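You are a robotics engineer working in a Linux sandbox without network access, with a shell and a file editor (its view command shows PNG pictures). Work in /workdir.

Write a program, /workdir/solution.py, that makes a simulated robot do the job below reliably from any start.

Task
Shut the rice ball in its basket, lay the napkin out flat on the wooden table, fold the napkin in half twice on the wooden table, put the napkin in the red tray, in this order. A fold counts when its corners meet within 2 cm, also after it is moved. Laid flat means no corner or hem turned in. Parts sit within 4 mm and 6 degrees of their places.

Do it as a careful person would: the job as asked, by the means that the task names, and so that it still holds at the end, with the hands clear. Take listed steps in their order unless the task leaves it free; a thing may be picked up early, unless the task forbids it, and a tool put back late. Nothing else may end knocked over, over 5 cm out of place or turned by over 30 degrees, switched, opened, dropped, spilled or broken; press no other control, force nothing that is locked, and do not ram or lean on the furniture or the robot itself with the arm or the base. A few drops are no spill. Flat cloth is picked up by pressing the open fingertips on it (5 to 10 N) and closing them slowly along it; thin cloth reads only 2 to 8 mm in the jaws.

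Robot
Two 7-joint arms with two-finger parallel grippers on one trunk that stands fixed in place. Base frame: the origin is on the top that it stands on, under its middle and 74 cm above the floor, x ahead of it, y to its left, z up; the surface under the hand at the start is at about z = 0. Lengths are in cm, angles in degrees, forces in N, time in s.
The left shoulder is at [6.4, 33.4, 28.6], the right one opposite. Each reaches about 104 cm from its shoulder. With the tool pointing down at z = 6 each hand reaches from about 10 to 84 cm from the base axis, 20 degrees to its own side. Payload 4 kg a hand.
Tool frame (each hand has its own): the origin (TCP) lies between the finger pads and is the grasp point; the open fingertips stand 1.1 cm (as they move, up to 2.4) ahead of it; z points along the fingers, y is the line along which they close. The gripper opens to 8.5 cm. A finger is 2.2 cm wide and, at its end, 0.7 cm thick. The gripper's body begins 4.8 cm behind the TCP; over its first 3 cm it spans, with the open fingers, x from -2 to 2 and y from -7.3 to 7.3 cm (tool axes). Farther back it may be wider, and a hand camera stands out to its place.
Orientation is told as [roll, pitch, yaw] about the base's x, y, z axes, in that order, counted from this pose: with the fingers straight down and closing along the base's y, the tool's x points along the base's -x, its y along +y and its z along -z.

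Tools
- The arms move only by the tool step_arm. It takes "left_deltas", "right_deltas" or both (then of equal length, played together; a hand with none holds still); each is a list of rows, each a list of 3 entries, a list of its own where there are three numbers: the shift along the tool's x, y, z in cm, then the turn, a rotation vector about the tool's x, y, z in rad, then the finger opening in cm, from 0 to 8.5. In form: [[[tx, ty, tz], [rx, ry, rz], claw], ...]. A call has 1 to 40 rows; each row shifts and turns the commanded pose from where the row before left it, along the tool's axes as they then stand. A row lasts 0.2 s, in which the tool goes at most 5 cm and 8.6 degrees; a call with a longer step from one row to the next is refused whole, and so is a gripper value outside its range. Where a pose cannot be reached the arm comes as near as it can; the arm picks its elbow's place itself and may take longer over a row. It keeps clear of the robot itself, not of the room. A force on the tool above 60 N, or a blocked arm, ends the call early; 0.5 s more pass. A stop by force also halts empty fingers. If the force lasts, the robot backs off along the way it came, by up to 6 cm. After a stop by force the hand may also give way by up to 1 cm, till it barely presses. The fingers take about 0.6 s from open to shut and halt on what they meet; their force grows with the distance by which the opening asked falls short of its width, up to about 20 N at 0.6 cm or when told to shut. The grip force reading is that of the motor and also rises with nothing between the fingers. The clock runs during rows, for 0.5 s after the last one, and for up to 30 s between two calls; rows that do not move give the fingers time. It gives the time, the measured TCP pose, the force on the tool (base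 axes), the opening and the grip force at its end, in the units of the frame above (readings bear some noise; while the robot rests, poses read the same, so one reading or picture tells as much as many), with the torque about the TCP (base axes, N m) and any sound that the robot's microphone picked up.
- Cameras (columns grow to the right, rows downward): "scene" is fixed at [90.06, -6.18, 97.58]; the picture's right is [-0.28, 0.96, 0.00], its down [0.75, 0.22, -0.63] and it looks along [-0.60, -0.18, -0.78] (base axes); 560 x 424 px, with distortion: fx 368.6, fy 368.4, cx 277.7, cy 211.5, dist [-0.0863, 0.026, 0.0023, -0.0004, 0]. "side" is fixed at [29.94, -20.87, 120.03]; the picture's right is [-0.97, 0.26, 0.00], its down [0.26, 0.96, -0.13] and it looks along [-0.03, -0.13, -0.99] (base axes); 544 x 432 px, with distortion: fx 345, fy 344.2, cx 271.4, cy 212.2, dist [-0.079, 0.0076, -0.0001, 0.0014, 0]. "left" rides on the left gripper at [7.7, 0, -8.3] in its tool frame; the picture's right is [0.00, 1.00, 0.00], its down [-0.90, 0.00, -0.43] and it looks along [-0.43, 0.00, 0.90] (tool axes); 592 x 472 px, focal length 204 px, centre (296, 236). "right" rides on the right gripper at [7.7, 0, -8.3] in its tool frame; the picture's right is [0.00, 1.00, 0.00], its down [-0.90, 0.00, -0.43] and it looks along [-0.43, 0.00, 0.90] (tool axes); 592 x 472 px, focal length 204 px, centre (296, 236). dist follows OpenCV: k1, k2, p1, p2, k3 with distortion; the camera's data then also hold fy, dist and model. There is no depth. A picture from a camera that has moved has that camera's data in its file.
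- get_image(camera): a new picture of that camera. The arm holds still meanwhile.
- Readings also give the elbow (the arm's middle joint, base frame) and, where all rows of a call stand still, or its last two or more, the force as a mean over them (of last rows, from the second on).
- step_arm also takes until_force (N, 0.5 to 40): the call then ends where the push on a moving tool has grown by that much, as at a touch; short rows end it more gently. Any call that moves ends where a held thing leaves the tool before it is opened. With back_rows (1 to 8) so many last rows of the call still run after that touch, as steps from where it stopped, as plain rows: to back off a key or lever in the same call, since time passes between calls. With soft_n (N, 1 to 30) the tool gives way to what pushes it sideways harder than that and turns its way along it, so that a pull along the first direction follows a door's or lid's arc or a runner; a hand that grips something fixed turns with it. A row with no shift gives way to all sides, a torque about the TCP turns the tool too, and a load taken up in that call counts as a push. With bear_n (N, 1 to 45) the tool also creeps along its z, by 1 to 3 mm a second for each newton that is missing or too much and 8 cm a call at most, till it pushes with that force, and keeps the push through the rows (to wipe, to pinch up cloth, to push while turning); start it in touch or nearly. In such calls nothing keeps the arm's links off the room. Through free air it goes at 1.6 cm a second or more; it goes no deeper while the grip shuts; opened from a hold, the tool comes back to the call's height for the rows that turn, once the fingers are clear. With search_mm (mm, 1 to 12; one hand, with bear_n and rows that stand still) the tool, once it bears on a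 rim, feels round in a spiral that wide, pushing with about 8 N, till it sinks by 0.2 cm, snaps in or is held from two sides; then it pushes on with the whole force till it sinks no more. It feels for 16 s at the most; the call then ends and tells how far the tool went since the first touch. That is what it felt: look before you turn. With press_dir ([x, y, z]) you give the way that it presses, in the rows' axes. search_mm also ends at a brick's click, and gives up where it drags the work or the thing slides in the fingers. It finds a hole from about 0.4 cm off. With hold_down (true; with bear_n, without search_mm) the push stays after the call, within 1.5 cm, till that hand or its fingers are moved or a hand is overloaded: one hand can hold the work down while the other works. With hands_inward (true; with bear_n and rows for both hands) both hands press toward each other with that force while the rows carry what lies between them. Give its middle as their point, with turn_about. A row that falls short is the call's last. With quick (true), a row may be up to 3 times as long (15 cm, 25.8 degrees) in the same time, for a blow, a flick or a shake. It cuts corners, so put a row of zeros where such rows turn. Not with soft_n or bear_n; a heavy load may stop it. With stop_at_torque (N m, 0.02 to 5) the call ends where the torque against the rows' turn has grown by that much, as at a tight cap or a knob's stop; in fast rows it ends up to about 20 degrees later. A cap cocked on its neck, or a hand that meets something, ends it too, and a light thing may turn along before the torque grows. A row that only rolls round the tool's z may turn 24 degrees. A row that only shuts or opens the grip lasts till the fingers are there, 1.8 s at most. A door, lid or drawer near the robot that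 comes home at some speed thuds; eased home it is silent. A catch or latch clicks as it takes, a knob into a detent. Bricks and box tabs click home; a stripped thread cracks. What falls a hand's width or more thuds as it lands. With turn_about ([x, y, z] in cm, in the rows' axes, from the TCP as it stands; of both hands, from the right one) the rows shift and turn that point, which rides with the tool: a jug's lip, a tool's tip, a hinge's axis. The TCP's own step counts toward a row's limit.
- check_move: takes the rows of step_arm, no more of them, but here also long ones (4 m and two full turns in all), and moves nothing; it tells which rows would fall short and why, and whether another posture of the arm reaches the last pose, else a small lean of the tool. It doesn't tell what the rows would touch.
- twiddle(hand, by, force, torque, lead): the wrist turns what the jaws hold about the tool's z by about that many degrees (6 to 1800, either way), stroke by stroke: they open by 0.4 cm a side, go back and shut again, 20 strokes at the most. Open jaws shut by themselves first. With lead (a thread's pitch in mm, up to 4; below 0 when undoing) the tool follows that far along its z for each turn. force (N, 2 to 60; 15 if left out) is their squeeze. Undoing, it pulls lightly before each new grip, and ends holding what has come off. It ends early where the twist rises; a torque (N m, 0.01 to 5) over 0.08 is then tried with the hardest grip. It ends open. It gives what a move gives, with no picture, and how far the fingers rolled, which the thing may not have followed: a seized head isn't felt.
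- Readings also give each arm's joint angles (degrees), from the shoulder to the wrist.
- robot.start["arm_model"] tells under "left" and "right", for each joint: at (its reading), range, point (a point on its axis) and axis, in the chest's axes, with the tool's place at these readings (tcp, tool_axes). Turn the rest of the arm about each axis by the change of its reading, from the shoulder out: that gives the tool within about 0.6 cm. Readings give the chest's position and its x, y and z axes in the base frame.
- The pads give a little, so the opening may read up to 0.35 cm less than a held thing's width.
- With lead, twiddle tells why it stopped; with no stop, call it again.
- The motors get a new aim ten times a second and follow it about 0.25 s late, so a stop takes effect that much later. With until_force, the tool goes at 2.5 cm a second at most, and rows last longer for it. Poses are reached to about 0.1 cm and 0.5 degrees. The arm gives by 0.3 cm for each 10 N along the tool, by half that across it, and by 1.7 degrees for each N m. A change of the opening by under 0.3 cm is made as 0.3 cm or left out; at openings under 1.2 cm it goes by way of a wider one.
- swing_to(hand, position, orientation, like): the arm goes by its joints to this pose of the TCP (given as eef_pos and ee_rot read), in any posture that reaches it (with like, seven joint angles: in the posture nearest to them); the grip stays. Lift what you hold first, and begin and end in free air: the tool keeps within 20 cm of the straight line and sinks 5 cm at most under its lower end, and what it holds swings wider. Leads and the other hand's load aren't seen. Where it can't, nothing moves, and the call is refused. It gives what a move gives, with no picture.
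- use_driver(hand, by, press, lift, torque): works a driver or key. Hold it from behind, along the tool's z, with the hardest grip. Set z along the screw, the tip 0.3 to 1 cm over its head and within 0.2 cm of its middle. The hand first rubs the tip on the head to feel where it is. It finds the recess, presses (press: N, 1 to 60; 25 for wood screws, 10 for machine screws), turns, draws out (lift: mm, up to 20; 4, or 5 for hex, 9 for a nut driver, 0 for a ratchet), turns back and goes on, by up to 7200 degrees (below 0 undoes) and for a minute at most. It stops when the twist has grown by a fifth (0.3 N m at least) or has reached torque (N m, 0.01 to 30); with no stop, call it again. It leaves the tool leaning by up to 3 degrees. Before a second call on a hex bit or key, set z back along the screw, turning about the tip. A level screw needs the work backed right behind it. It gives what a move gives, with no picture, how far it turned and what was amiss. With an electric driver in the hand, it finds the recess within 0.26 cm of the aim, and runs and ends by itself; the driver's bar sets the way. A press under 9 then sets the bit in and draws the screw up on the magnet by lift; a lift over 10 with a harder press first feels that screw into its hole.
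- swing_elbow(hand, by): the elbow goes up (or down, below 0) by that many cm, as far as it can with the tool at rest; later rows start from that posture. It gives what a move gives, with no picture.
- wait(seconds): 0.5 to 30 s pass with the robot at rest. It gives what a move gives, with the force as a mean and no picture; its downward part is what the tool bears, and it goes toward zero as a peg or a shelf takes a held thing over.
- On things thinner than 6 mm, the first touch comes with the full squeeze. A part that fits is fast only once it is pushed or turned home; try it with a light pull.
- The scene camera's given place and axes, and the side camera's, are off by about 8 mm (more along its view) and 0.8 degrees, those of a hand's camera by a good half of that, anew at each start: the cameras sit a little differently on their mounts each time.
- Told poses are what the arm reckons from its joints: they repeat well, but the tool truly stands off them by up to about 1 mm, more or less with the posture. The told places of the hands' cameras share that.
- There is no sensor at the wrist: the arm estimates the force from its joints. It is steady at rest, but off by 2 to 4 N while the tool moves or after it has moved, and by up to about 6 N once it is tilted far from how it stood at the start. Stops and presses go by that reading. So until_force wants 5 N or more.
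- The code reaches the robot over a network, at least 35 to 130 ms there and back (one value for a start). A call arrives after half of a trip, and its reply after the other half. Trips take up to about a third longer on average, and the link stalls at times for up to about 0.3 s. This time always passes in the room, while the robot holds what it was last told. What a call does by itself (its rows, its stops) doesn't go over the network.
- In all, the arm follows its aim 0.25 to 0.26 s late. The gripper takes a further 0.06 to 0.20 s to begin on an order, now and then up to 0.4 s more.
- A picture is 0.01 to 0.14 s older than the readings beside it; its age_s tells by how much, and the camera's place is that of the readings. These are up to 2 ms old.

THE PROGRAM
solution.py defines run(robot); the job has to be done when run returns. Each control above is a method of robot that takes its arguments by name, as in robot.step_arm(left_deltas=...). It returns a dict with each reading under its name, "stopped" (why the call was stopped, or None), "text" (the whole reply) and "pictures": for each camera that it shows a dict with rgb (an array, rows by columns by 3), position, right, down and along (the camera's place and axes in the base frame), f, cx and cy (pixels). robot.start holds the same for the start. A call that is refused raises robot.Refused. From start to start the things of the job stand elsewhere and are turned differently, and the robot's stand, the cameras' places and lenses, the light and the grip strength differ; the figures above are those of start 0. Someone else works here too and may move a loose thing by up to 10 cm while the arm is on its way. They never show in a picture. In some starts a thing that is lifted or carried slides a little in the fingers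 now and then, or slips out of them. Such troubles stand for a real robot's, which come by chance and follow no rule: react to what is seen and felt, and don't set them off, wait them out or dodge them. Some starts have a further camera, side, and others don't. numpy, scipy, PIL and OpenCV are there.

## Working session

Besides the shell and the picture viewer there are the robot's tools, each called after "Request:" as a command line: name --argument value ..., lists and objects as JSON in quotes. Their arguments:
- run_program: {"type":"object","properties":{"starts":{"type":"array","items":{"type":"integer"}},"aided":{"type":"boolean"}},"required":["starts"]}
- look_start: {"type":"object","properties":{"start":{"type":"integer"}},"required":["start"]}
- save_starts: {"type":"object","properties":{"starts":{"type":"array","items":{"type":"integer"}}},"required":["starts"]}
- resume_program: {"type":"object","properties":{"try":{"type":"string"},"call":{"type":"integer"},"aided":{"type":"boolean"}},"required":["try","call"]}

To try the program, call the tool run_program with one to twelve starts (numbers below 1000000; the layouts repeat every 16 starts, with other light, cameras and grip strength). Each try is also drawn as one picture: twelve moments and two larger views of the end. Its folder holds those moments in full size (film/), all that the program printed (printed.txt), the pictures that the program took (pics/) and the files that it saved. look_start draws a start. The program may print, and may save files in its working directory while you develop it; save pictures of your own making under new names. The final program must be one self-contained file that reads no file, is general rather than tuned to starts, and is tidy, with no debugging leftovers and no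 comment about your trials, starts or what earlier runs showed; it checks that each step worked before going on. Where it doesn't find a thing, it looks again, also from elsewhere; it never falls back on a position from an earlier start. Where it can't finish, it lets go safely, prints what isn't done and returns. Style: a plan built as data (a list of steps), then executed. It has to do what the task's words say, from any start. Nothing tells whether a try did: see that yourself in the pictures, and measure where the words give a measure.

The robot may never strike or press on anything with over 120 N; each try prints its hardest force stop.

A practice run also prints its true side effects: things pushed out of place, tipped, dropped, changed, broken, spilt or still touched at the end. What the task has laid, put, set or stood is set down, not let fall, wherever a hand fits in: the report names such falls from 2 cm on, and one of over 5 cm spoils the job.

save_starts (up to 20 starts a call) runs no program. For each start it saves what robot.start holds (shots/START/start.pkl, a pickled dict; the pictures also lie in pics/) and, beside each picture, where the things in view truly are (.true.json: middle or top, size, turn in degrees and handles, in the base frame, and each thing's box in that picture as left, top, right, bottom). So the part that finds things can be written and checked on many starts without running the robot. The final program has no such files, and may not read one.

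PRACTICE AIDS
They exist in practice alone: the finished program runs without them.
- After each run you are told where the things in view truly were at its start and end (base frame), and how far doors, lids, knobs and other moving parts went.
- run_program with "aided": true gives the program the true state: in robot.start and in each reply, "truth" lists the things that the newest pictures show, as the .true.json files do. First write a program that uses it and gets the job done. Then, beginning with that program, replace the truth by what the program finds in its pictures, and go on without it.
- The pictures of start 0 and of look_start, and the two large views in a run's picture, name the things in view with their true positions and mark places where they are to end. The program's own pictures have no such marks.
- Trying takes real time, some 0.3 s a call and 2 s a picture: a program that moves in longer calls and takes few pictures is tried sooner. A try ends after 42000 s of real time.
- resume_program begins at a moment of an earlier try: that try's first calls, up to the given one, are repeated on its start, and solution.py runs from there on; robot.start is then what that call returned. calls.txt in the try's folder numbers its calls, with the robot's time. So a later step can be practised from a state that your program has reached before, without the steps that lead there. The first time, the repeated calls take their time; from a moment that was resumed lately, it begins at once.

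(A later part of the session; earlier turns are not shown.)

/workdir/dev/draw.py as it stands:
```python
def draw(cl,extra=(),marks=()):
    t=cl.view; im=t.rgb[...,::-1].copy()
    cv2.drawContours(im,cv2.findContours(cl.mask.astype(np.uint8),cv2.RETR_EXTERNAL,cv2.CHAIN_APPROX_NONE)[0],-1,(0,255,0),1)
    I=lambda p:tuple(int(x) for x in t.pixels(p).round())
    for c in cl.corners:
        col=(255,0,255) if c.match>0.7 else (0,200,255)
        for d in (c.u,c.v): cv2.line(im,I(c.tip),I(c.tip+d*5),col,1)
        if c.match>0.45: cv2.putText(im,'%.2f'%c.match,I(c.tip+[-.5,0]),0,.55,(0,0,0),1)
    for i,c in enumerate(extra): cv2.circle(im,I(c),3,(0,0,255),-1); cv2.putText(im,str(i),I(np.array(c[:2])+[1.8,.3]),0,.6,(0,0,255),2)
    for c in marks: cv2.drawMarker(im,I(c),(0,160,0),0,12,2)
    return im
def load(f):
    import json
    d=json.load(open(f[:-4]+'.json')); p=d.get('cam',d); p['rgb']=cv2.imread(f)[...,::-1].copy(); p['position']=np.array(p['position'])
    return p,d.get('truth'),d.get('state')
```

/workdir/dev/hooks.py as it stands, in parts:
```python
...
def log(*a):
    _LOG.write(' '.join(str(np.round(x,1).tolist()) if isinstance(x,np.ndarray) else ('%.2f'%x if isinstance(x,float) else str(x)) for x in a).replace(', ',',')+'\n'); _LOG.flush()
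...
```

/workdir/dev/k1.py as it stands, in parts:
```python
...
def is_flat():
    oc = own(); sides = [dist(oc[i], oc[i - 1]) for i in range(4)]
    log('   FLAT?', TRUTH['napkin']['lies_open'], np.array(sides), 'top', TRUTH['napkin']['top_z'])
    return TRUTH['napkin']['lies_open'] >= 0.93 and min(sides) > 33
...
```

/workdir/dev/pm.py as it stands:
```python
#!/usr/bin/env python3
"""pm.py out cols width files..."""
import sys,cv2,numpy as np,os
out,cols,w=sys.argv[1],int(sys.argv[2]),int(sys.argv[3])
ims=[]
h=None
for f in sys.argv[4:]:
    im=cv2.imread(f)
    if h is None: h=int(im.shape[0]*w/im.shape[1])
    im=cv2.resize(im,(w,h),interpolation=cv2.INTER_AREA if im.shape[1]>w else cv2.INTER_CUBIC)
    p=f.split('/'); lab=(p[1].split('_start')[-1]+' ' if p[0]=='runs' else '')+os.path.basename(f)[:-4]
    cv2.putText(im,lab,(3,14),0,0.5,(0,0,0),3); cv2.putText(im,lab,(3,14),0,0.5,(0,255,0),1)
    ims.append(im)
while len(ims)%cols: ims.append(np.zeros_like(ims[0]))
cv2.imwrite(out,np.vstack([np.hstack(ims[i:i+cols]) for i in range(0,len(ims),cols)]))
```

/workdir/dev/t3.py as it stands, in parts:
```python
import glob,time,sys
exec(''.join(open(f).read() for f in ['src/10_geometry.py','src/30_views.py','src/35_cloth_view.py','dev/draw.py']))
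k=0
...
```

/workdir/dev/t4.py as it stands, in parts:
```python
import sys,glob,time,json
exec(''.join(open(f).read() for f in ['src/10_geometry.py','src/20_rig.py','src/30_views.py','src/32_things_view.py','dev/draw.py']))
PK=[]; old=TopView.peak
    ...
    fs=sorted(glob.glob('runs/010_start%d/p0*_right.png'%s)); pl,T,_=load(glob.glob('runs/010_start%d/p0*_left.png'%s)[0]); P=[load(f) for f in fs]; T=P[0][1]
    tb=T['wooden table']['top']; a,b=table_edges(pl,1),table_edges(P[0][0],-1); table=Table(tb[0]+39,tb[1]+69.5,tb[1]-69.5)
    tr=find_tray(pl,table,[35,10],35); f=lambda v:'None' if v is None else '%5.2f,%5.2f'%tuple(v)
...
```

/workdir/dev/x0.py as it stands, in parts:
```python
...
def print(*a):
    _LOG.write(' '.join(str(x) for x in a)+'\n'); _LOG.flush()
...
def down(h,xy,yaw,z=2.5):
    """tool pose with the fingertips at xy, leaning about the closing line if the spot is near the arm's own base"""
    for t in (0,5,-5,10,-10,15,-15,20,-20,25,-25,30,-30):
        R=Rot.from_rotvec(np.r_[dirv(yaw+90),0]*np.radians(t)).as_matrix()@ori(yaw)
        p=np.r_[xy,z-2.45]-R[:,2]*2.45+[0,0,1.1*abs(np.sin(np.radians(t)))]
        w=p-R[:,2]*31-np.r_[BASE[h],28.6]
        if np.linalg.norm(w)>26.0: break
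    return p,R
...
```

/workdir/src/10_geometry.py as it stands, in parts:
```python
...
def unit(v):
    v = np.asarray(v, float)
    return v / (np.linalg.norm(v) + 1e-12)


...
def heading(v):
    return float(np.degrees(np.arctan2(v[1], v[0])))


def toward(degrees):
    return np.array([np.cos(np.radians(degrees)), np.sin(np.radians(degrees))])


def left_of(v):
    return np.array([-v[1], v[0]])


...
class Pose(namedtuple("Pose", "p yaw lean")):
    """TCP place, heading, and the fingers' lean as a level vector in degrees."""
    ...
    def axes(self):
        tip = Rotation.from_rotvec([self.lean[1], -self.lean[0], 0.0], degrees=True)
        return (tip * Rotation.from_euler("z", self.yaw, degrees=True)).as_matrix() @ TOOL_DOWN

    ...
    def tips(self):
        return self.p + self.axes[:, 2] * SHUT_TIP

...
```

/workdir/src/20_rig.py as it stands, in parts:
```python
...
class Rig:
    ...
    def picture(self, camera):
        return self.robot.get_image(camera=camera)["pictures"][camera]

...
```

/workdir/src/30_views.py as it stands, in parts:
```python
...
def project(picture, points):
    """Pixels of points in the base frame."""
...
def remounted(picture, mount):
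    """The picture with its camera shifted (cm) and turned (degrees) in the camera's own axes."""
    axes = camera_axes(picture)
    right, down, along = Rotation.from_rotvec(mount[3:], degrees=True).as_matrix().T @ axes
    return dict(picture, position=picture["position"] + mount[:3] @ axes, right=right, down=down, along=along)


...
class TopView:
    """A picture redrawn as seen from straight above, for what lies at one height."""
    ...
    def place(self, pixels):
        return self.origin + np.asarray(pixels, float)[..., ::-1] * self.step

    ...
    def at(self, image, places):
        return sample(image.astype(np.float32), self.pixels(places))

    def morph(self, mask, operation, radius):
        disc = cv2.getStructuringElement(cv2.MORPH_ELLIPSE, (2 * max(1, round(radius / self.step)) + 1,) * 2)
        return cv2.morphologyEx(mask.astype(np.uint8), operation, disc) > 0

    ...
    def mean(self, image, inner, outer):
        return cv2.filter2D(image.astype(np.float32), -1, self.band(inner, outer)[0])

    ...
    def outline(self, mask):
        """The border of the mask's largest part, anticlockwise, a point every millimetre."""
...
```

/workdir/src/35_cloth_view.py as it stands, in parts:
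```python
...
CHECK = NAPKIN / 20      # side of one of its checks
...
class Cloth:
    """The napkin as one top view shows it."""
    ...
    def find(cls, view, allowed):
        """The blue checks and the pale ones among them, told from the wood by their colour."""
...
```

View /workdir/v/m1.png

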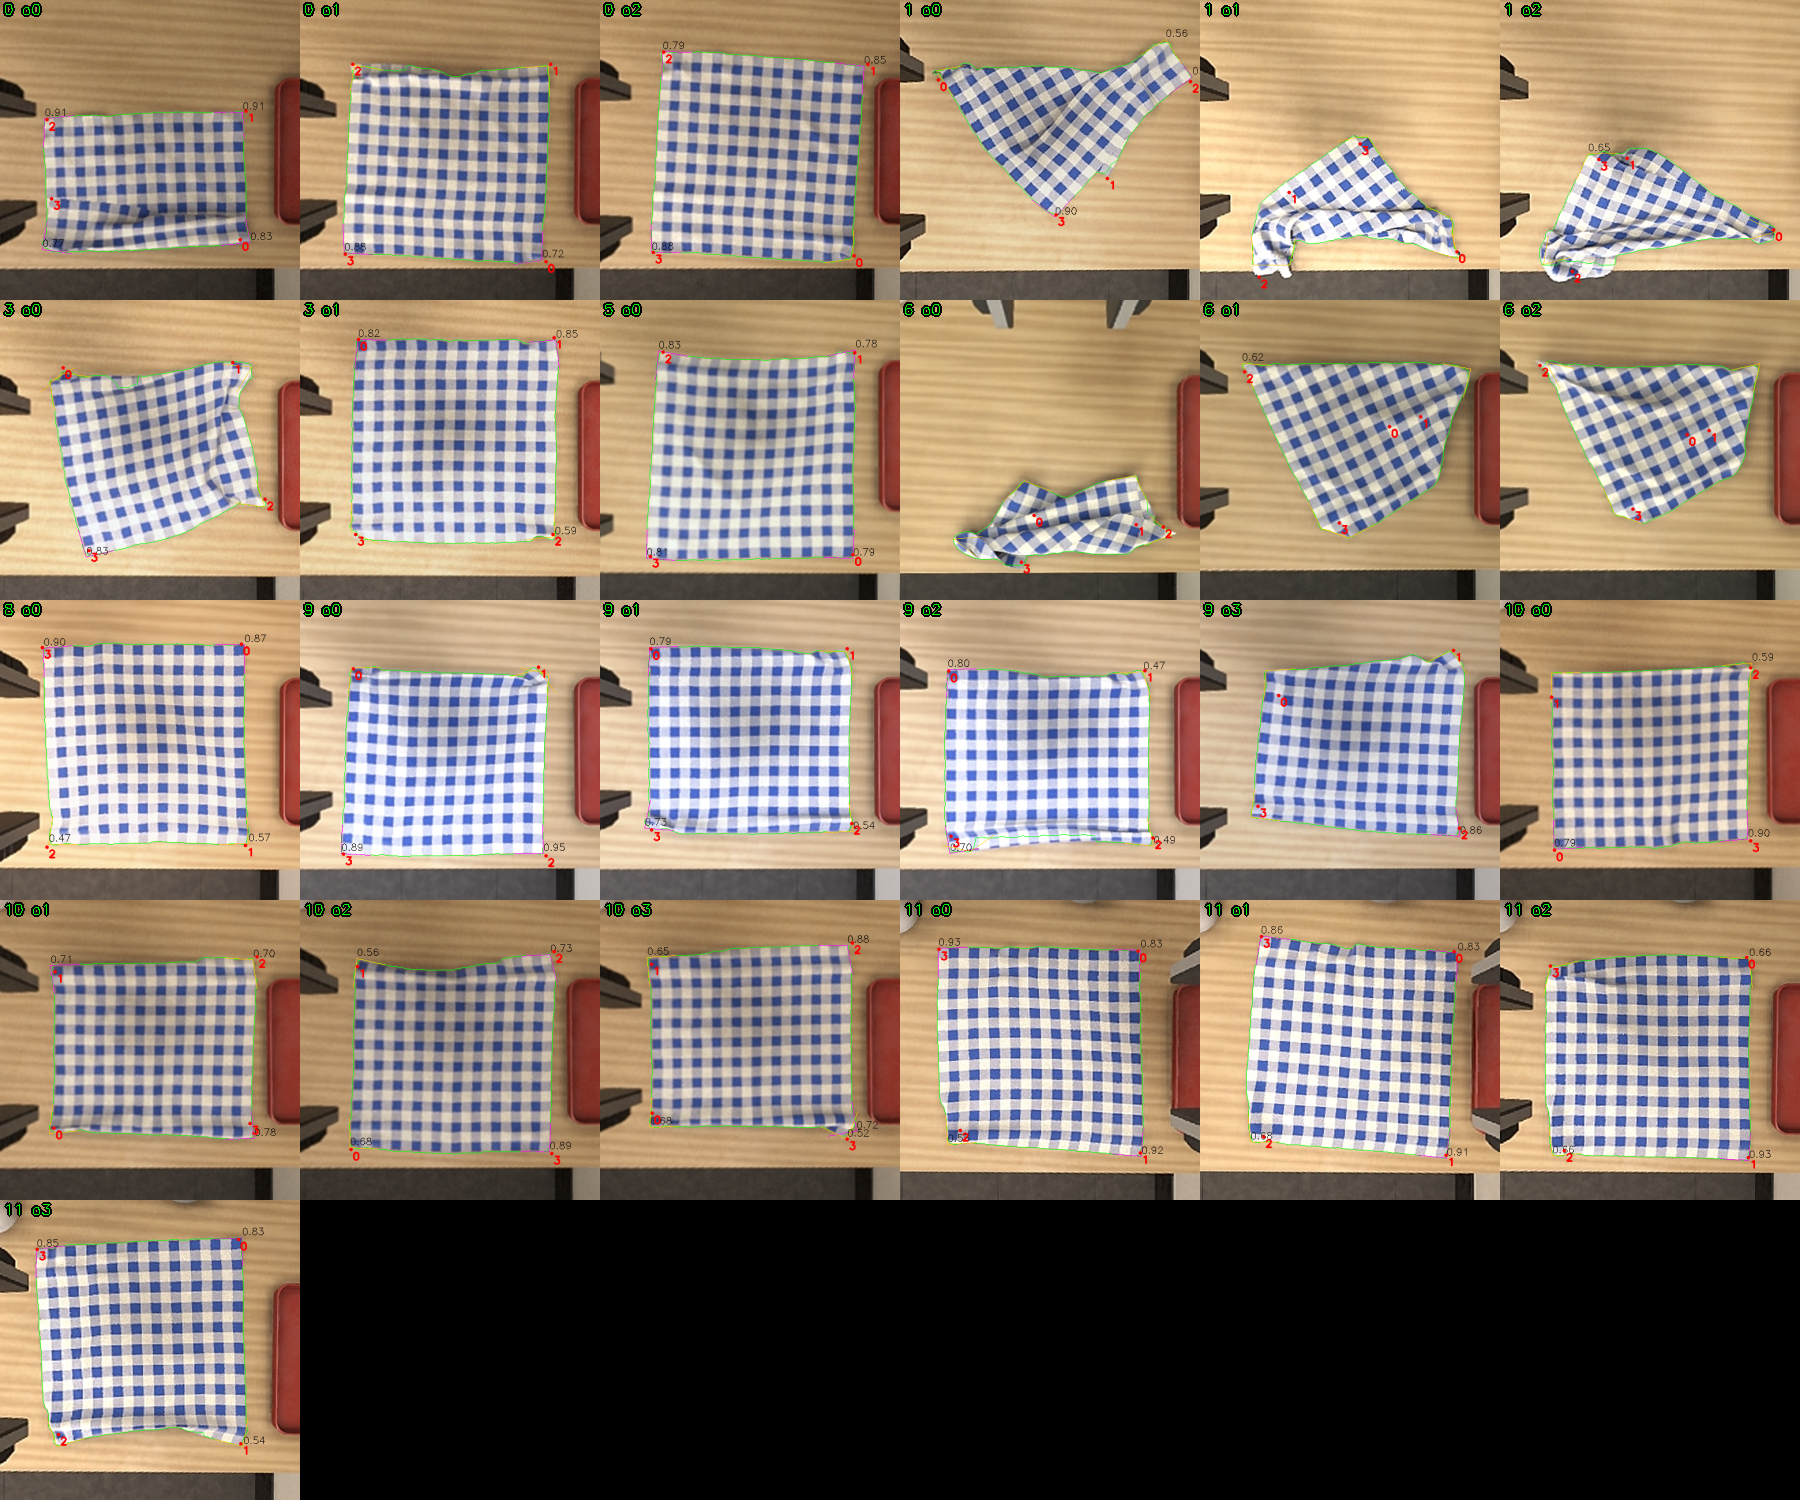

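```bash
cd /workdir; python3 - <<'E'
import json,glob
d=json.load(open('runs/008_start5/p045_right.json')) if glob.glob('runs/008_start5/p045_right.json') else None
print(d and d['truth']['napkin'])
E
cat > src/36_weave_view.py <<'E'


class Weave:
    """The lattice of blue checks on the napkin's top layer; it maps the table to the cloth and back.

    Cloth coordinates are in cm, the first running roughly along x and the second along y.
    """

    def __init__(self, cloth):
        self.cloth = cloth
        view = cloth.view
        blue = (view.warmth < np.mean(np.percentile(view.warmth[cloth.mask], [10, 50]))) & cloth.mask
        _, _, stats, middles = cv2.connectedComponentsWithStats(view.morph(blue, cv2.MORPH_OPEN, 0.3).astype(np.uint8))
        size = stats[:, cv2.CC_STAT_AREA] * (view.step / CHECK) ** 2
        self.places, self.marks = self.chain(view.place(middles[(size > 0.4) & (size < 1.5)]))

    @staticmethod
    def chain(spots):
        """Numbers the spots from the middle outward, each by its step from a neighbour."""
        steps = (spots[:, None] - spots[None]).reshape(-1, 2) @ [1.0, 1.0j]
        steps = steps[abs(abs(steps) - 2 * CHECK) < 0.5]
        if len(steps) < 8:
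            return np.zeros((0, 2)), np.zeros((0, 2))
        first = toward(np.degrees(np.angle((steps ** 4).sum())) / 4)
        frame = 2 * CHECK * np.array([first, left_of(first)])
        found = {(0, 0): int(np.linalg.norm(spots - spots.mean(0), axis=1).argmin())}
        queue = [(0, 0)]
        for i, k in queue:
            for step in ((1, 0), (0, 1), (-1, 0), (0, -1)):
                cell = (i + step[0], k + step[1])
                off = np.linalg.norm(spots - spots[found[i, k]] - step @ frame, axis=1)
                if cell not in found and off.min() < 0.9 and off.argmin() not in found.values():
                    found[cell] = int(off.argmin())
                    queue.append(cell)
        return spots[list(found.values())], 2 * CHECK * np.array(list(found), float)

    @staticmethod
    def carry(points, source, target):
        """Maps points by the affine map that fits the pairs nearest to each."""
        offset = source[None] - np.atleast_2d(points)[:, None]
        far = (offset ** 2).sum(-1)
        weight = np.exp((far.min(1, keepdims=True) - far) / 18.0) + 1e-4
        design = np.concatenate([np.ones(far.shape + (1,)), offset], -1)
        weighted = (design * weight[..., None]).transpose(0, 2, 1)
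        fit = np.linalg.solve(weighted @ design + 1e-6 * np.eye(3), weighted @ target)
        return fit[:, 0].reshape(np.shape(points))

    def on_table(self, marks):
        return self.carry(marks, self.marks, self.places)

    def on_cloth(self, places):
        return self.carry(places, self.places, self.marks)
E
cat > dev/t5.py <<'E'
import sys,glob,time,json,re
exec(''.join(open(f).read() for f in ['src/10_geometry.py','src/20_rig.py','src/30_views.py','src/35_cloth_view.py','src/36_weave_view.py','dev/draw.py']))
ims=[]
for s in (0,3,4,5,8,9,10,11):
    L=open('runs/008_start%d/log.txt'%s).read().split('\n'); n=None
    for l in L:
        m=re.match(r'#(\d+) pic right',l)
        if m: n=int(m.group(1))
        m=re.match(r' +SEE (o\d|f1)',l)
        if m:
            p,T,_=load('runs/008_start%d/p%03d_right.png'%(s,n)); tb=T['wooden table']['top']
            v=TopView(p,[tb[0]+19,-4],26); g=v.grid; cl=Cloth.find(v,(g[...,0]<tb[0]+39.5)&(g[...,1]<tb[1]+69.5-27.2))
            t=time.time(); w=Weave(cl); o=w.on_cloth(cl.outline[::3]); lo,hi=w.marks.min(0),w.marks.max(0)
            ext=[]
            for a in (0,1):
                b=1-a; bins=np.clip(((o[:,b]-lo[b]+CHECK)//(2*CHECK)).astype(int),-1,10); k=range(int((hi[b]-lo[b])/3.5+.5)+1)
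                ext+=[np.array([lo[a]-o[bins==i,a].min() if (bins==i).any() else np.nan for i in k]),np.array([o[bins==i,a].max()-hi[a] if (bins==i).any() else np.nan for i in k])]
            print(s,m.group(1),T['napkin']['lies_open'],len(w.marks),((hi-lo)/3.5+1).round(),*['%.1f..%.1f'%(np.nanmin(e),np.nanmax(e)) for e in ext],'%.2fs'%(time.time()-t))
E
python3 dev/t5.py
```

```text
{'name': 'napkin', 'centre': [36.5, -1.1, 0.1], 'corners': [[53.9, -19.3, 0.1], [53.6, 15.8, 0.1], [18.6, 16.1, 0.1], [18.5, -17.1, 0.1]], 'top_z': 0.9, 'own_corners': [[53.6, 15.8, 0.1], [18.6, 16.1, 0.1], [18.5, -17.1, 0.1], [53.9, -19.3, 0.1]], 'lies_open': 0.94}
0 o0 0.66 63 [ 7. 10.] 2.6..2.8 -1.5..1.5 2.7..2.9 1.0..1.6 0.01s
0 o1 0.92 90 [10. 10.] 0.2..2.4 0.7..1.3 2.6..2.9 0.9..1.1 0.01s
0 o2 0.98 98 [10. 10.] 2.5..2.8 0.5..1.2 2.6..2.8 0.8..1.1 0.01s
0 f1 0.5 50 [10.  5.] 2.5..2.9 1.2..1.3 2.6..2.8 1.1..1.2 0.00s
3 o0 0.72 65 [8. 9.] 1.0..4.8 1.6..2.8 1.1..1.3 3.6..6.4 0.01s
3 o1 0.95 97 [10. 10.] 1.0..1.2 1.9..2.9 1.1..1.4 2.5..2.8 0.01s
3 f1 0.49 50 [10.  5.] 1.1..1.2 2.9..3.4 0.9..1.3 2.7..3.0 0.00s
4 o0 0.9 94 [10. 10.] 1.0..1.2 0.1..2.6 2.7..2.8 0.7..1.2 0.01s
4 o1 0.97 100 [10. 10.] 0.9..1.2 2.3..2.7 2.6..2.8 1.0..1.3 0.01s
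4 f1 0.49 50 [10.  5.] 1.1..1.3 2.6..3.2 2.7..2.7 1.0..1.2 0.00s
5 o0 0.94 100 [10. 10.] 2.4..3.1 1.0..1.2 2.8..2.9 1.0..1.2 0.01s
5 f1 0.5 44 [10.  5.] 2.5..3.0 1.1..1.3 2.7..4.1 -0.4..1.2 0.00s
8 o0 0.96 99 [10. 10.] 1.0..1.2 2.4..2.8 2.7..3.0 1.0..1.1 0.01s
8 f1 0.5 47 [10.  5.] 1.0..1.6 2.2..2.7 2.6..2.8 0.2..1.1 0.00s
9 o0 0.87 87 [ 9. 10.] 1.6..2.7 2.6..2.9 1.1..1.2 2.6..2.9 0.01s
9 o1 0.88 90 [10. 10.] 0.1..1.2 -0.6..1.0 1.1..1.9 1.8..3.1 0.01s
9 o2 0.84 75 [ 9. 10.] -0.3..1.2 0.3..2.7 1.2..1.3 2.0..3.3 0.01s
9 o3 0.8 82 [ 9. 10.] -1.9..3.4 0.0..1.2 -2.2..1.4 2.6..3.0 0.01s
10 o0 0.84 90 [ 9. 10.] 1.8..2.5 1.1..1.4 1.1..1.2 2.7..3.4 0.01s
10 o1 0.85 85 [ 9. 10.] 1.1..2.5 0.3..1.5 1.1..1.6 2.6..2.9 0.01s
10 o2 0.92 95 [10. 10.] -0.1..2.8 0.9..1.2 1.1..1.4 2.7..3.0 0.01s
10 o3 0.87 87 [ 9. 10.] 1.3..2.7 0.6..3.2 1.0..1.4 2.6..2.9 0.01s
10 f1 0.48 45 [9. 5.] 3.2..3.8 1.6..2.8 1.1..1.4 1.9..2.9 0.00s
11 o0 0.94 100 [10. 10.] 1.0..1.2 1.5..2.6 1.1..2.7 1.1..1.2 0.01s
11 o1 0.96 98 [10. 10.] 1.0..1.3 2.4..2.6 1.3..2.8 1.0..1.2 0.01s
11 o2 0.94 97 [10. 10.] -0.5..1.2 2.4..2.7 -0.1..3.0 0.9..1.2 0.01s
11 o3 0.91 92 [10. 10.] 1.1..1.2 -0.3..2.5 1.1..2.8 0.9..1.1 0.01s
11 f1 0.48 49 [10.  5.] 1.1..1.7 0.2..2.6 1.8..2.8 0.8..1.1 0.00s
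```

```bash
cd /workdir; for s in 0 3 4 5 8; do echo == $s; awk '/^FLAT/{f=1} f' runs/008_start$s/log.txt | grep -E 'NAP|step_' | head -12 | cut -c1-210 | grep -E 'NAP|g0' | sed -E 's/ el\[[^]]*\]//g; s/ j7=[-0-9]*//g'; done; python3 dev/pm.py v/m1.png 3 520 runs/008_start{0,3,4,5,8}/f1.png
```

```text
== 0
#75 t=184.5 step_ L [21.2,0.5,2.5] [0,0,177] g0.20/20 F[1,-1,9] R [52.5,-1.2,2.5] [0,0,176] g0.20/20 F[0,0,9] 
   NAP pinched [[54.8,14.7,0.1],[20.4,16.6,0.2],[18.7,-15.4,0.6],[53.5,-16.9,0.2]] 0.90 top 1.50
#77 t=187.3 step_ L [18.8,-22.0,19.5] [0,0,180] g0.20/20 F[0,1,1] R [50.2,-22.1,19.6] [0,0,179] g0.20/20 F[-1,1,1] 
   NAP hung [[51.3,-21.4,1.0],[17.1,-20.1,0.7],[17.2,-21.1,0.8],[51.8,-21.5,1.1]] 0.09 top 18.60
#80 t=191.9 step_ L [18.9,-1.0,2.8] [0,0,179] g0.20/20 F[-1,-1,1] R [50.2,-1.0,2.8] [0,0,179] g0.20/20 F[1,0,3] 
   NAP laid [[52.1,-16.0,1.0],[17.0,-16.6,0.1],[17.1,-17.2,0.7],[51.8,-17.2,0.8]] 0.49 top 1.80
   NAP opened [[52.0,-16.0,1.0],[17.0,-16.7,0.1],[17.1,-17.2,0.7],[51.8,-17.2,0.8]] 0.50 top 1.70
== 3
#69 t=172.9 step_ L [18.2,-1.0,2.5] [0,0,179] g0.19/40 F[3,-1,6] R [50.0,-1.0,2.5] [0,0,180] g0.19/40 F[-1,0,6] 
   NAP pinched [[16.1,-14.8,0.9],[15.8,13.0,1.1],[50.8,13.4,0.4],[51.2,-15.4,0.1]] 0.82 top 3.00
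#71 t=177.5 step_ L [18.5,-20.0,18.5] [0,0,179] g0.19/40 F[1,1,-1] R [50.2,-21.0,18.7] [0,0,180] g0.19/40 F[0,0,-1] !! left hand out of reach,approached as far as the arm 
   NAP hung [[15.9,-20.1,3.7],[17.2,-17.3,2.4],[51.0,-20.6,1.7],[50.0,-20.6,1.4]] 0.12 top 19.10
#74 t=182.1 step_ L [19.2,1.9,2.9] [19,-2,178] g0.19/39 F[1,-2,0] R [51.0,1.1,2.8] [25,0,178] g0.19/40 F[0,0,1] 
   NAP laid [[15.9,-11.6,0.1],[18.6,-10.5,0.1],[51.6,-13.0,0.5],[50.7,-14.7,0.4]] 0.46 top 3.20
   NAP opened [[16.1,-11.7,0.1],[18.7,-10.5,0.1],[51.5,-13.0,0.5],[50.7,-14.7,0.4]] 0.47 top 3.00
== 4
#61 t=141.2 step_ L [19.5,-2.6,2.6] [0,0,176] g0.20/24 F[0,0,6] R [51.8,-4.5,2.6] [0,0,176] g0.59/3 F[1,-1,7] 
   NAP pinched [[18.9,12.7,0.8],[53.0,10.4,1.9],[51.8,-20.0,0.1],[17.0,-17.0,0.2]] 0.87 top 2.60
#63 t=144.0 step_ L [18.2,-21.9,19.6] [0,0,179] g0.20/24 F[0,1,-2] R [50.6,-22.2,19.5] [0,0,179] g0.20/24 F[-1,-1,-2] 
   NAP hung [[17.6,-21.2,1.2],[51.2,-19.4,2.7],[50.9,-22.5,0.9],[16.5,-21.7,2.4]] 0.09 top 18.50
#66 t=148.6 step_ L [18.3,-0.9,2.9] [0,0,179] g0.20/24 F[1,-2,1] R [50.8,-1.2,2.9] [0,0,179] g0.20/24 F[0,-1,0] 
   NAP laid [[17.0,-15.8,0.1],[52.3,-15.5,0.1],[51.2,-17.1,0.1],[16.3,-15.5,0.2]] 0.48 top 1.90
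   NAP opened [[17.0,-15.8,0.1],[52.2,-15.5,0.1],[51.1,-17.1,0.1],[16.2,-15.5,0.2]] 0.49 top 2.10
== 5
#49 t=125.9 step_ L [21.6,-0.6,2.6] [0,0,178] g0.83/34 F[-1,0,8] R [52.8,-1.6,2.5] [0,0,178] g0.19/39 F[0,-1,7] 
   NAP pinched [[54.5,14.1,0.1],[18.9,15.1,0.1],[18.6,-15.4,0.1],[54.2,-17.6,0.1]] 0.88 top 2.00
#51 t=131.2 step_ L [19.0,-19.9,19.2] [0,0,180] g0.80/33 F[0,0,-1] R [50.1,-20.8,19.5] [0,0,180] g0.19/39 F[1,-1,-1] !! left hand out of reach,approached as far as the ar
   NAP hung [[51.8,-21.3,1.1],[16.7,-20.7,0.3],[16.0,-21.4,2.3],[51.0,-23.3,1.1]] 0.12 top 18.60
#54 t=136.6 step_ L [19.8,2.0,3.1] [20,-2,178] g0.80/33 F[1,-1,2] R [50.8,1.2,2.8] [25,0,178] g0.19/39 F[1,-2,0] 
   NAP laid [[52.1,-15.8,0.1],[16.5,-15.1,0.1],[16.0,-13.3,0.2],[51.6,-16.0,0.2]] 0.49 top 2.70
   NAP opened [[52.1,-15.8,0.1],[16.5,-15.1,0.1],[16.0,-13.3,0.1],[51.6,-16.0,0.2]] 0.50 top 2.40
== 8
#59 t=145.9 step_ L [18.9,-3.4,2.5] [0,0,1] g0.21/30 F[0,1,8] R [50.0,-2.6,2.5] [0,0,-179] g0.21/30 F[0,0,7] 
   NAP pinched [[16.6,11.2,0.8],[52.0,12.6,0.4],[52.9,-17.4,0.1],[17.6,-18.5,1.0]] 0.85 top 2.30
#61 t=148.6 step_ L [19.0,-22.0,19.6] [0,0,0] g0.21/30 F[2,0,2] R [49.9,-22.1,19.5] [0,0,180] g0.21/31 F[2,1,2] 
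   NAP hung [[16.1,-21.7,2.5],[50.4,-20.3,1.6],[52.3,-19.6,2.3],[18.2,-23.8,1.6]] 0.12 top 18.60
#65 t=155.1 step_ L [19.1,-1.0,2.8] [0,0,0] g0.21/31 F[0,-1,2] R [50.1,-1.1,2.9] [0,0,179] g0.21/32 F[-2,2,1] 
   NAP laid [[16.4,-15.4,0.1],[52.0,-15.5,0.1],[53.4,-15.5,0.1],[18.1,-16.9,1.0]] 0.48 top 2.30
   NAP opened [[16.4,-15.4,0.1],[52.0,-15.5,0.1],[53.4,-15.6,0.1],[18.1,-17.0,0.9]] 0.48 top 2.50
```

View /workdir/v/m1.png

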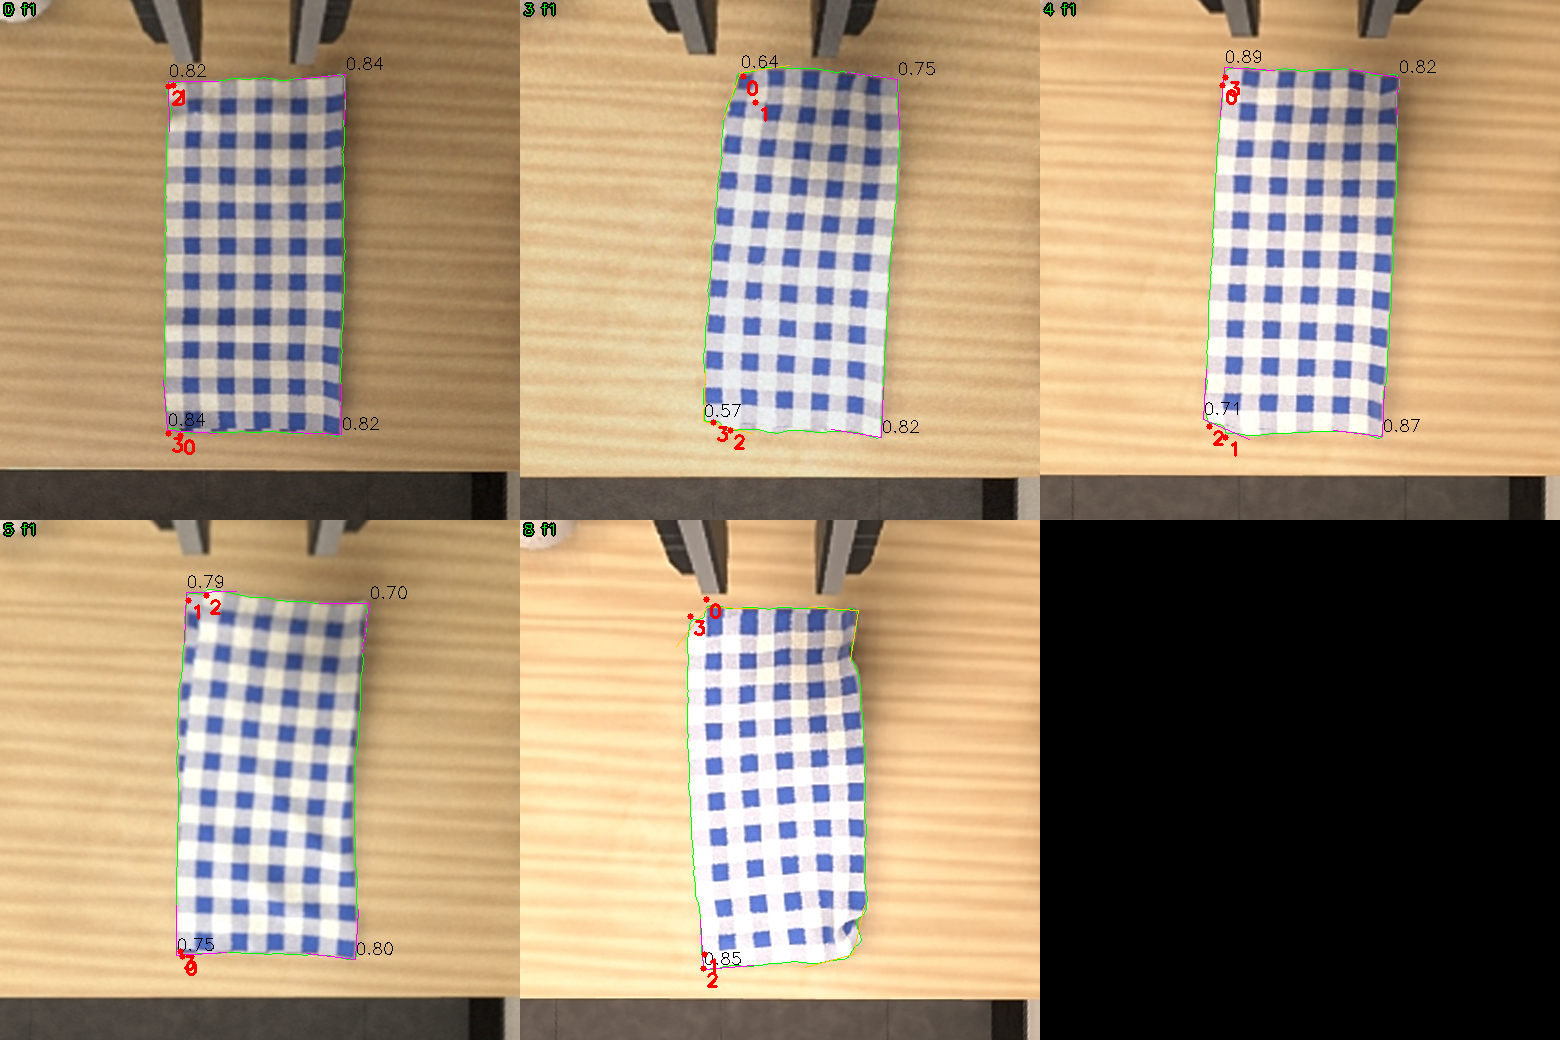

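```bash
cd /workdir; python3 dev/pm.py v/m1.png 2 592 runs/008_start0/p076_right.png runs/008_start0/p081_right.png runs/008_start8/p060_right.png runs/008_start5/p0{50,6*}_right.png; python3 - <<'E'
import pickle,numpy as np
for n in (0,3,5,8):
    s=pickle.load(open('shots/%d/start.pkl'%n,'rb')); print(n,s['chest position'],s['chest axes'][0],s['arm_model']['right']['point'][:2],s['arm_model']['right']['at'])
E
ls runs/008_start5/*_right.png
```

```text
0 [-0.0, 0.02, 28.58] [1.0, -0.0002, 0.0] [[6.0, -33.0, -12.83], [5.55, -33.29, 0.0]] [-57.12, 24.66, 23.11, 82.12, -9.76, 75.15, -99.17]
3 [0.01, 0.0, 28.58] [1.0, -0.0002, 0.0] [[6.0, -33.0, -12.83], [5.56, -33.31, 0.0]] [-55.41, 25.58, 25.42, 83.78, -11.21, 73.12, -98.06]
5 [-0.01, -0.01, 28.57] [1.0, 0.0, 0.0] [[6.0, -33.0, -12.83], [5.56, -33.3, 0.0]] [-55.57, 4.82, 17.96, 91.27, -1.51, 84.13, -106.35]
8 [0.01, 0.01, 28.57] [1.0, -0.0002, 0.0] [[6.0, -33.0, -12.83], [5.83, -33.51, 0.0]] [-18.64, 3.72, 18.08, 91.75, -1.29, 84.7, -143.19]
runs/008_start5/p010_right.png
runs/008_start5/p030_right.png
runs/008_start5/p045_right.png
runs/008_start5/p050_right.png
runs/008_start5/p055_right.png
runs/008_start5/p061_right.png
runs/008_start5/p067_right.png
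runs/008_start5/p073_right.png
runs/008_start5/p081_right.png
runs/008_start5/p097_right.png
runs/008_start5/p103_right.png
runs/008_start5/p109_right.png
```

View /workdir/v/m1.png

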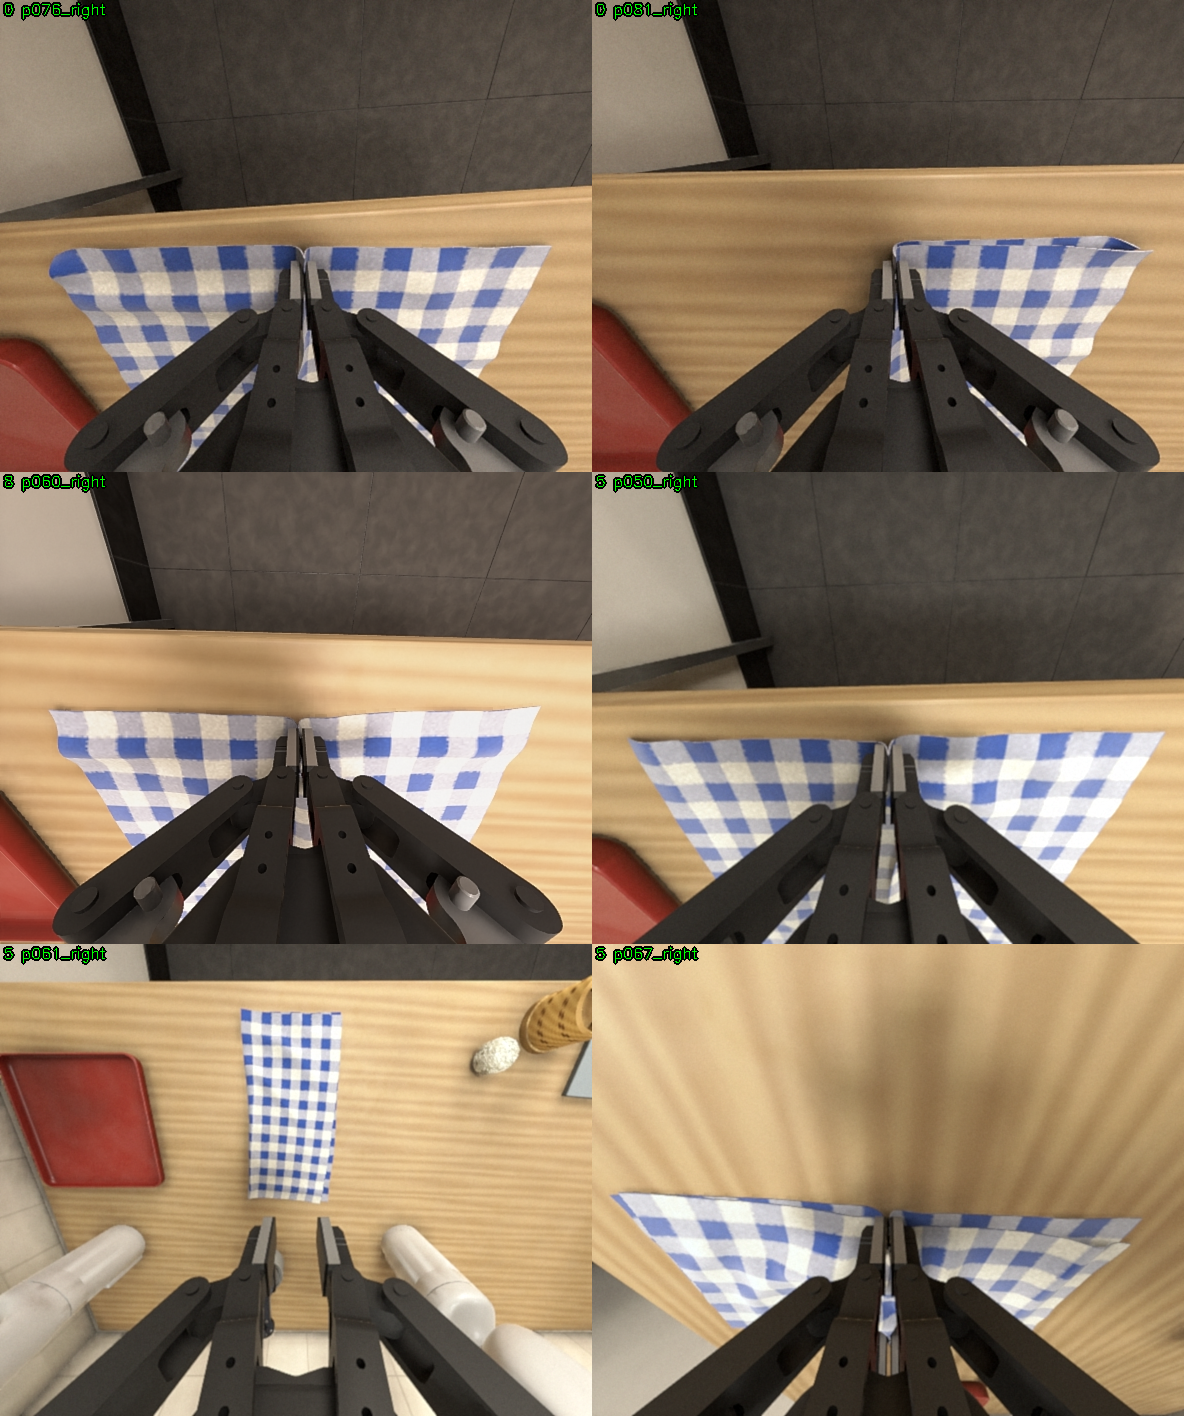

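```bash
cd /workdir; cat >> src/36_weave_view.py <<'E'


def jaws_middle(picture):
    """The column about which the dark fingers are mirrored in a hand camera's picture."""
    strip = picture["rgb"][int(picture["cy"]) + 29:int(picture["cy"]) + 65].max(-1).astype(float)
    dark = np.clip(2.0 - strip / (0.25 * np.percentile(strip, 90)), 0.0, 1.0)
    mirrored = sum(np.convolve(row, row) for row in dark)
    first = 2 * int(picture["cx"]) - 50
    return (first + mirrored[first:first + 100].argmax()) / 2


def crease_offset(picture, at, nearest):
    """The step from the jaws' middle to the border between two rows of checks.

    The checks are read on both sides of the jaws, from nearest outward, so that it
    works over the flat cloth and on a ridge that has been pinched up alike.
    """
    drift = (project(picture, at.tips)[0] - jaws_middle(picture)) / picture["f"]
    depth = (at.tips - picture["position"]) @ picture["along"]
    view = TopView(remounted(picture, np.r_[drift * depth, np.zeros(5)]), at.tips, 7.0, step=0.05)
    across = unit(at.axes[:2, 1])
    strip = at.tips[:2] - np.outer(np.arange(0.0, 1.2, 0.1), toward(at.yaw))
    waves = 1.0
    for side in (1, -1):
        steps = side * (nearest + np.arange(0.025, 2 * CHECK, 0.05))
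        shade = view.at(view.warmth, strip[:, None] + np.outer(steps, across)).mean(0)
        waves = waves * (shade @ np.exp(1j * np.pi * steps / CHECK))
    return across * np.angle(-waves) * CHECK / (2 * np.pi)
E
cat > dev/t6.py <<'E'
import sys,glob,time,json,re
exec(''.join(open(f).read() for f in ['src/10_geometry.py','src/20_rig.py','src/30_views.py','src/35_cloth_view.py','src/36_weave_view.py','dev/draw.py']))
def getpose(st,hand):
    turn = Rotation.from_euler("xyz", st[hand + "_ee_rot"], degrees=True); down = turn.apply([0.0, 0.0, -1.0])
    lean = unit(down[:2]) * np.degrees(np.arccos(np.clip(-down[2], -1.0, 1.0)))
    level = Rotation.from_rotvec([lean[1], -lean[0], 0.0], degrees=True).inv() * turn
    return Pose(np.array(st[hand + "_eef_pos"], float), heading(level.apply([1, 0, 0])), lean)
if __name__=='__main__':
  for s,n in ((0,76),(3,70),(4,62),(5,50),(8,60),(5,67)):
    p,T,st=load('runs/008_start%d/p%03d_right.png'%(s,n)); at=getpose(st,'right'); oc=np.array(T['napkin']['own_corners'])[:,:2]
    a=unit(at.axes[:2,1]); o=np.argsort((oc-at.tips[:2])@toward(at.yaw))[:2]
    print(s,jaws_middle(p),[round(crease_offset(p,at,k)@a,2) for k in (1.3,1.8,2.5,3.3)],'truth',((oc[o].mean(0)-at.tips[:2])@a).round(2),oc[o].tolist())
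E
python3 dev/t6.py
```

```text
0 304.0 [np.float64(-0.15), np.float64(-0.19), np.float64(-0.18), np.float64(-0.21)] truth -0.16 [[53.5, -16.9], [54.8, 14.7]]
3 303.0 [np.float64(-0.28), np.float64(-0.26), np.float64(-0.35), np.float64(-0.33)] truth -0.04 [[51.2, -15.4], [50.8, 13.4]]
4 292.5 [np.float64(-0.31), np.float64(-0.27), np.float64(-0.13), np.float64(-0.12)] truth 0.22 [[51.8, -20.0], [53.0, 10.4]]
5 295.5 [np.float64(0.1), np.float64(0.0), np.float64(-0.04), np.float64(-0.03)] truth 0.09 [[54.2, -17.6], [54.5, 14.1]]
8 300.5 [np.float64(-0.34), np.float64(-0.32), np.float64(-0.28), np.float64(-0.2)] truth -0.16 [[52.9, -17.4], [52.0, 12.6]]
5 306.5 [np.float64(-0.74), np.float64(-0.71), np.float64(0.57), np.float64(0.65)] truth -15.49 [[48.6, -17.8], [49.3, -17.6]]
```

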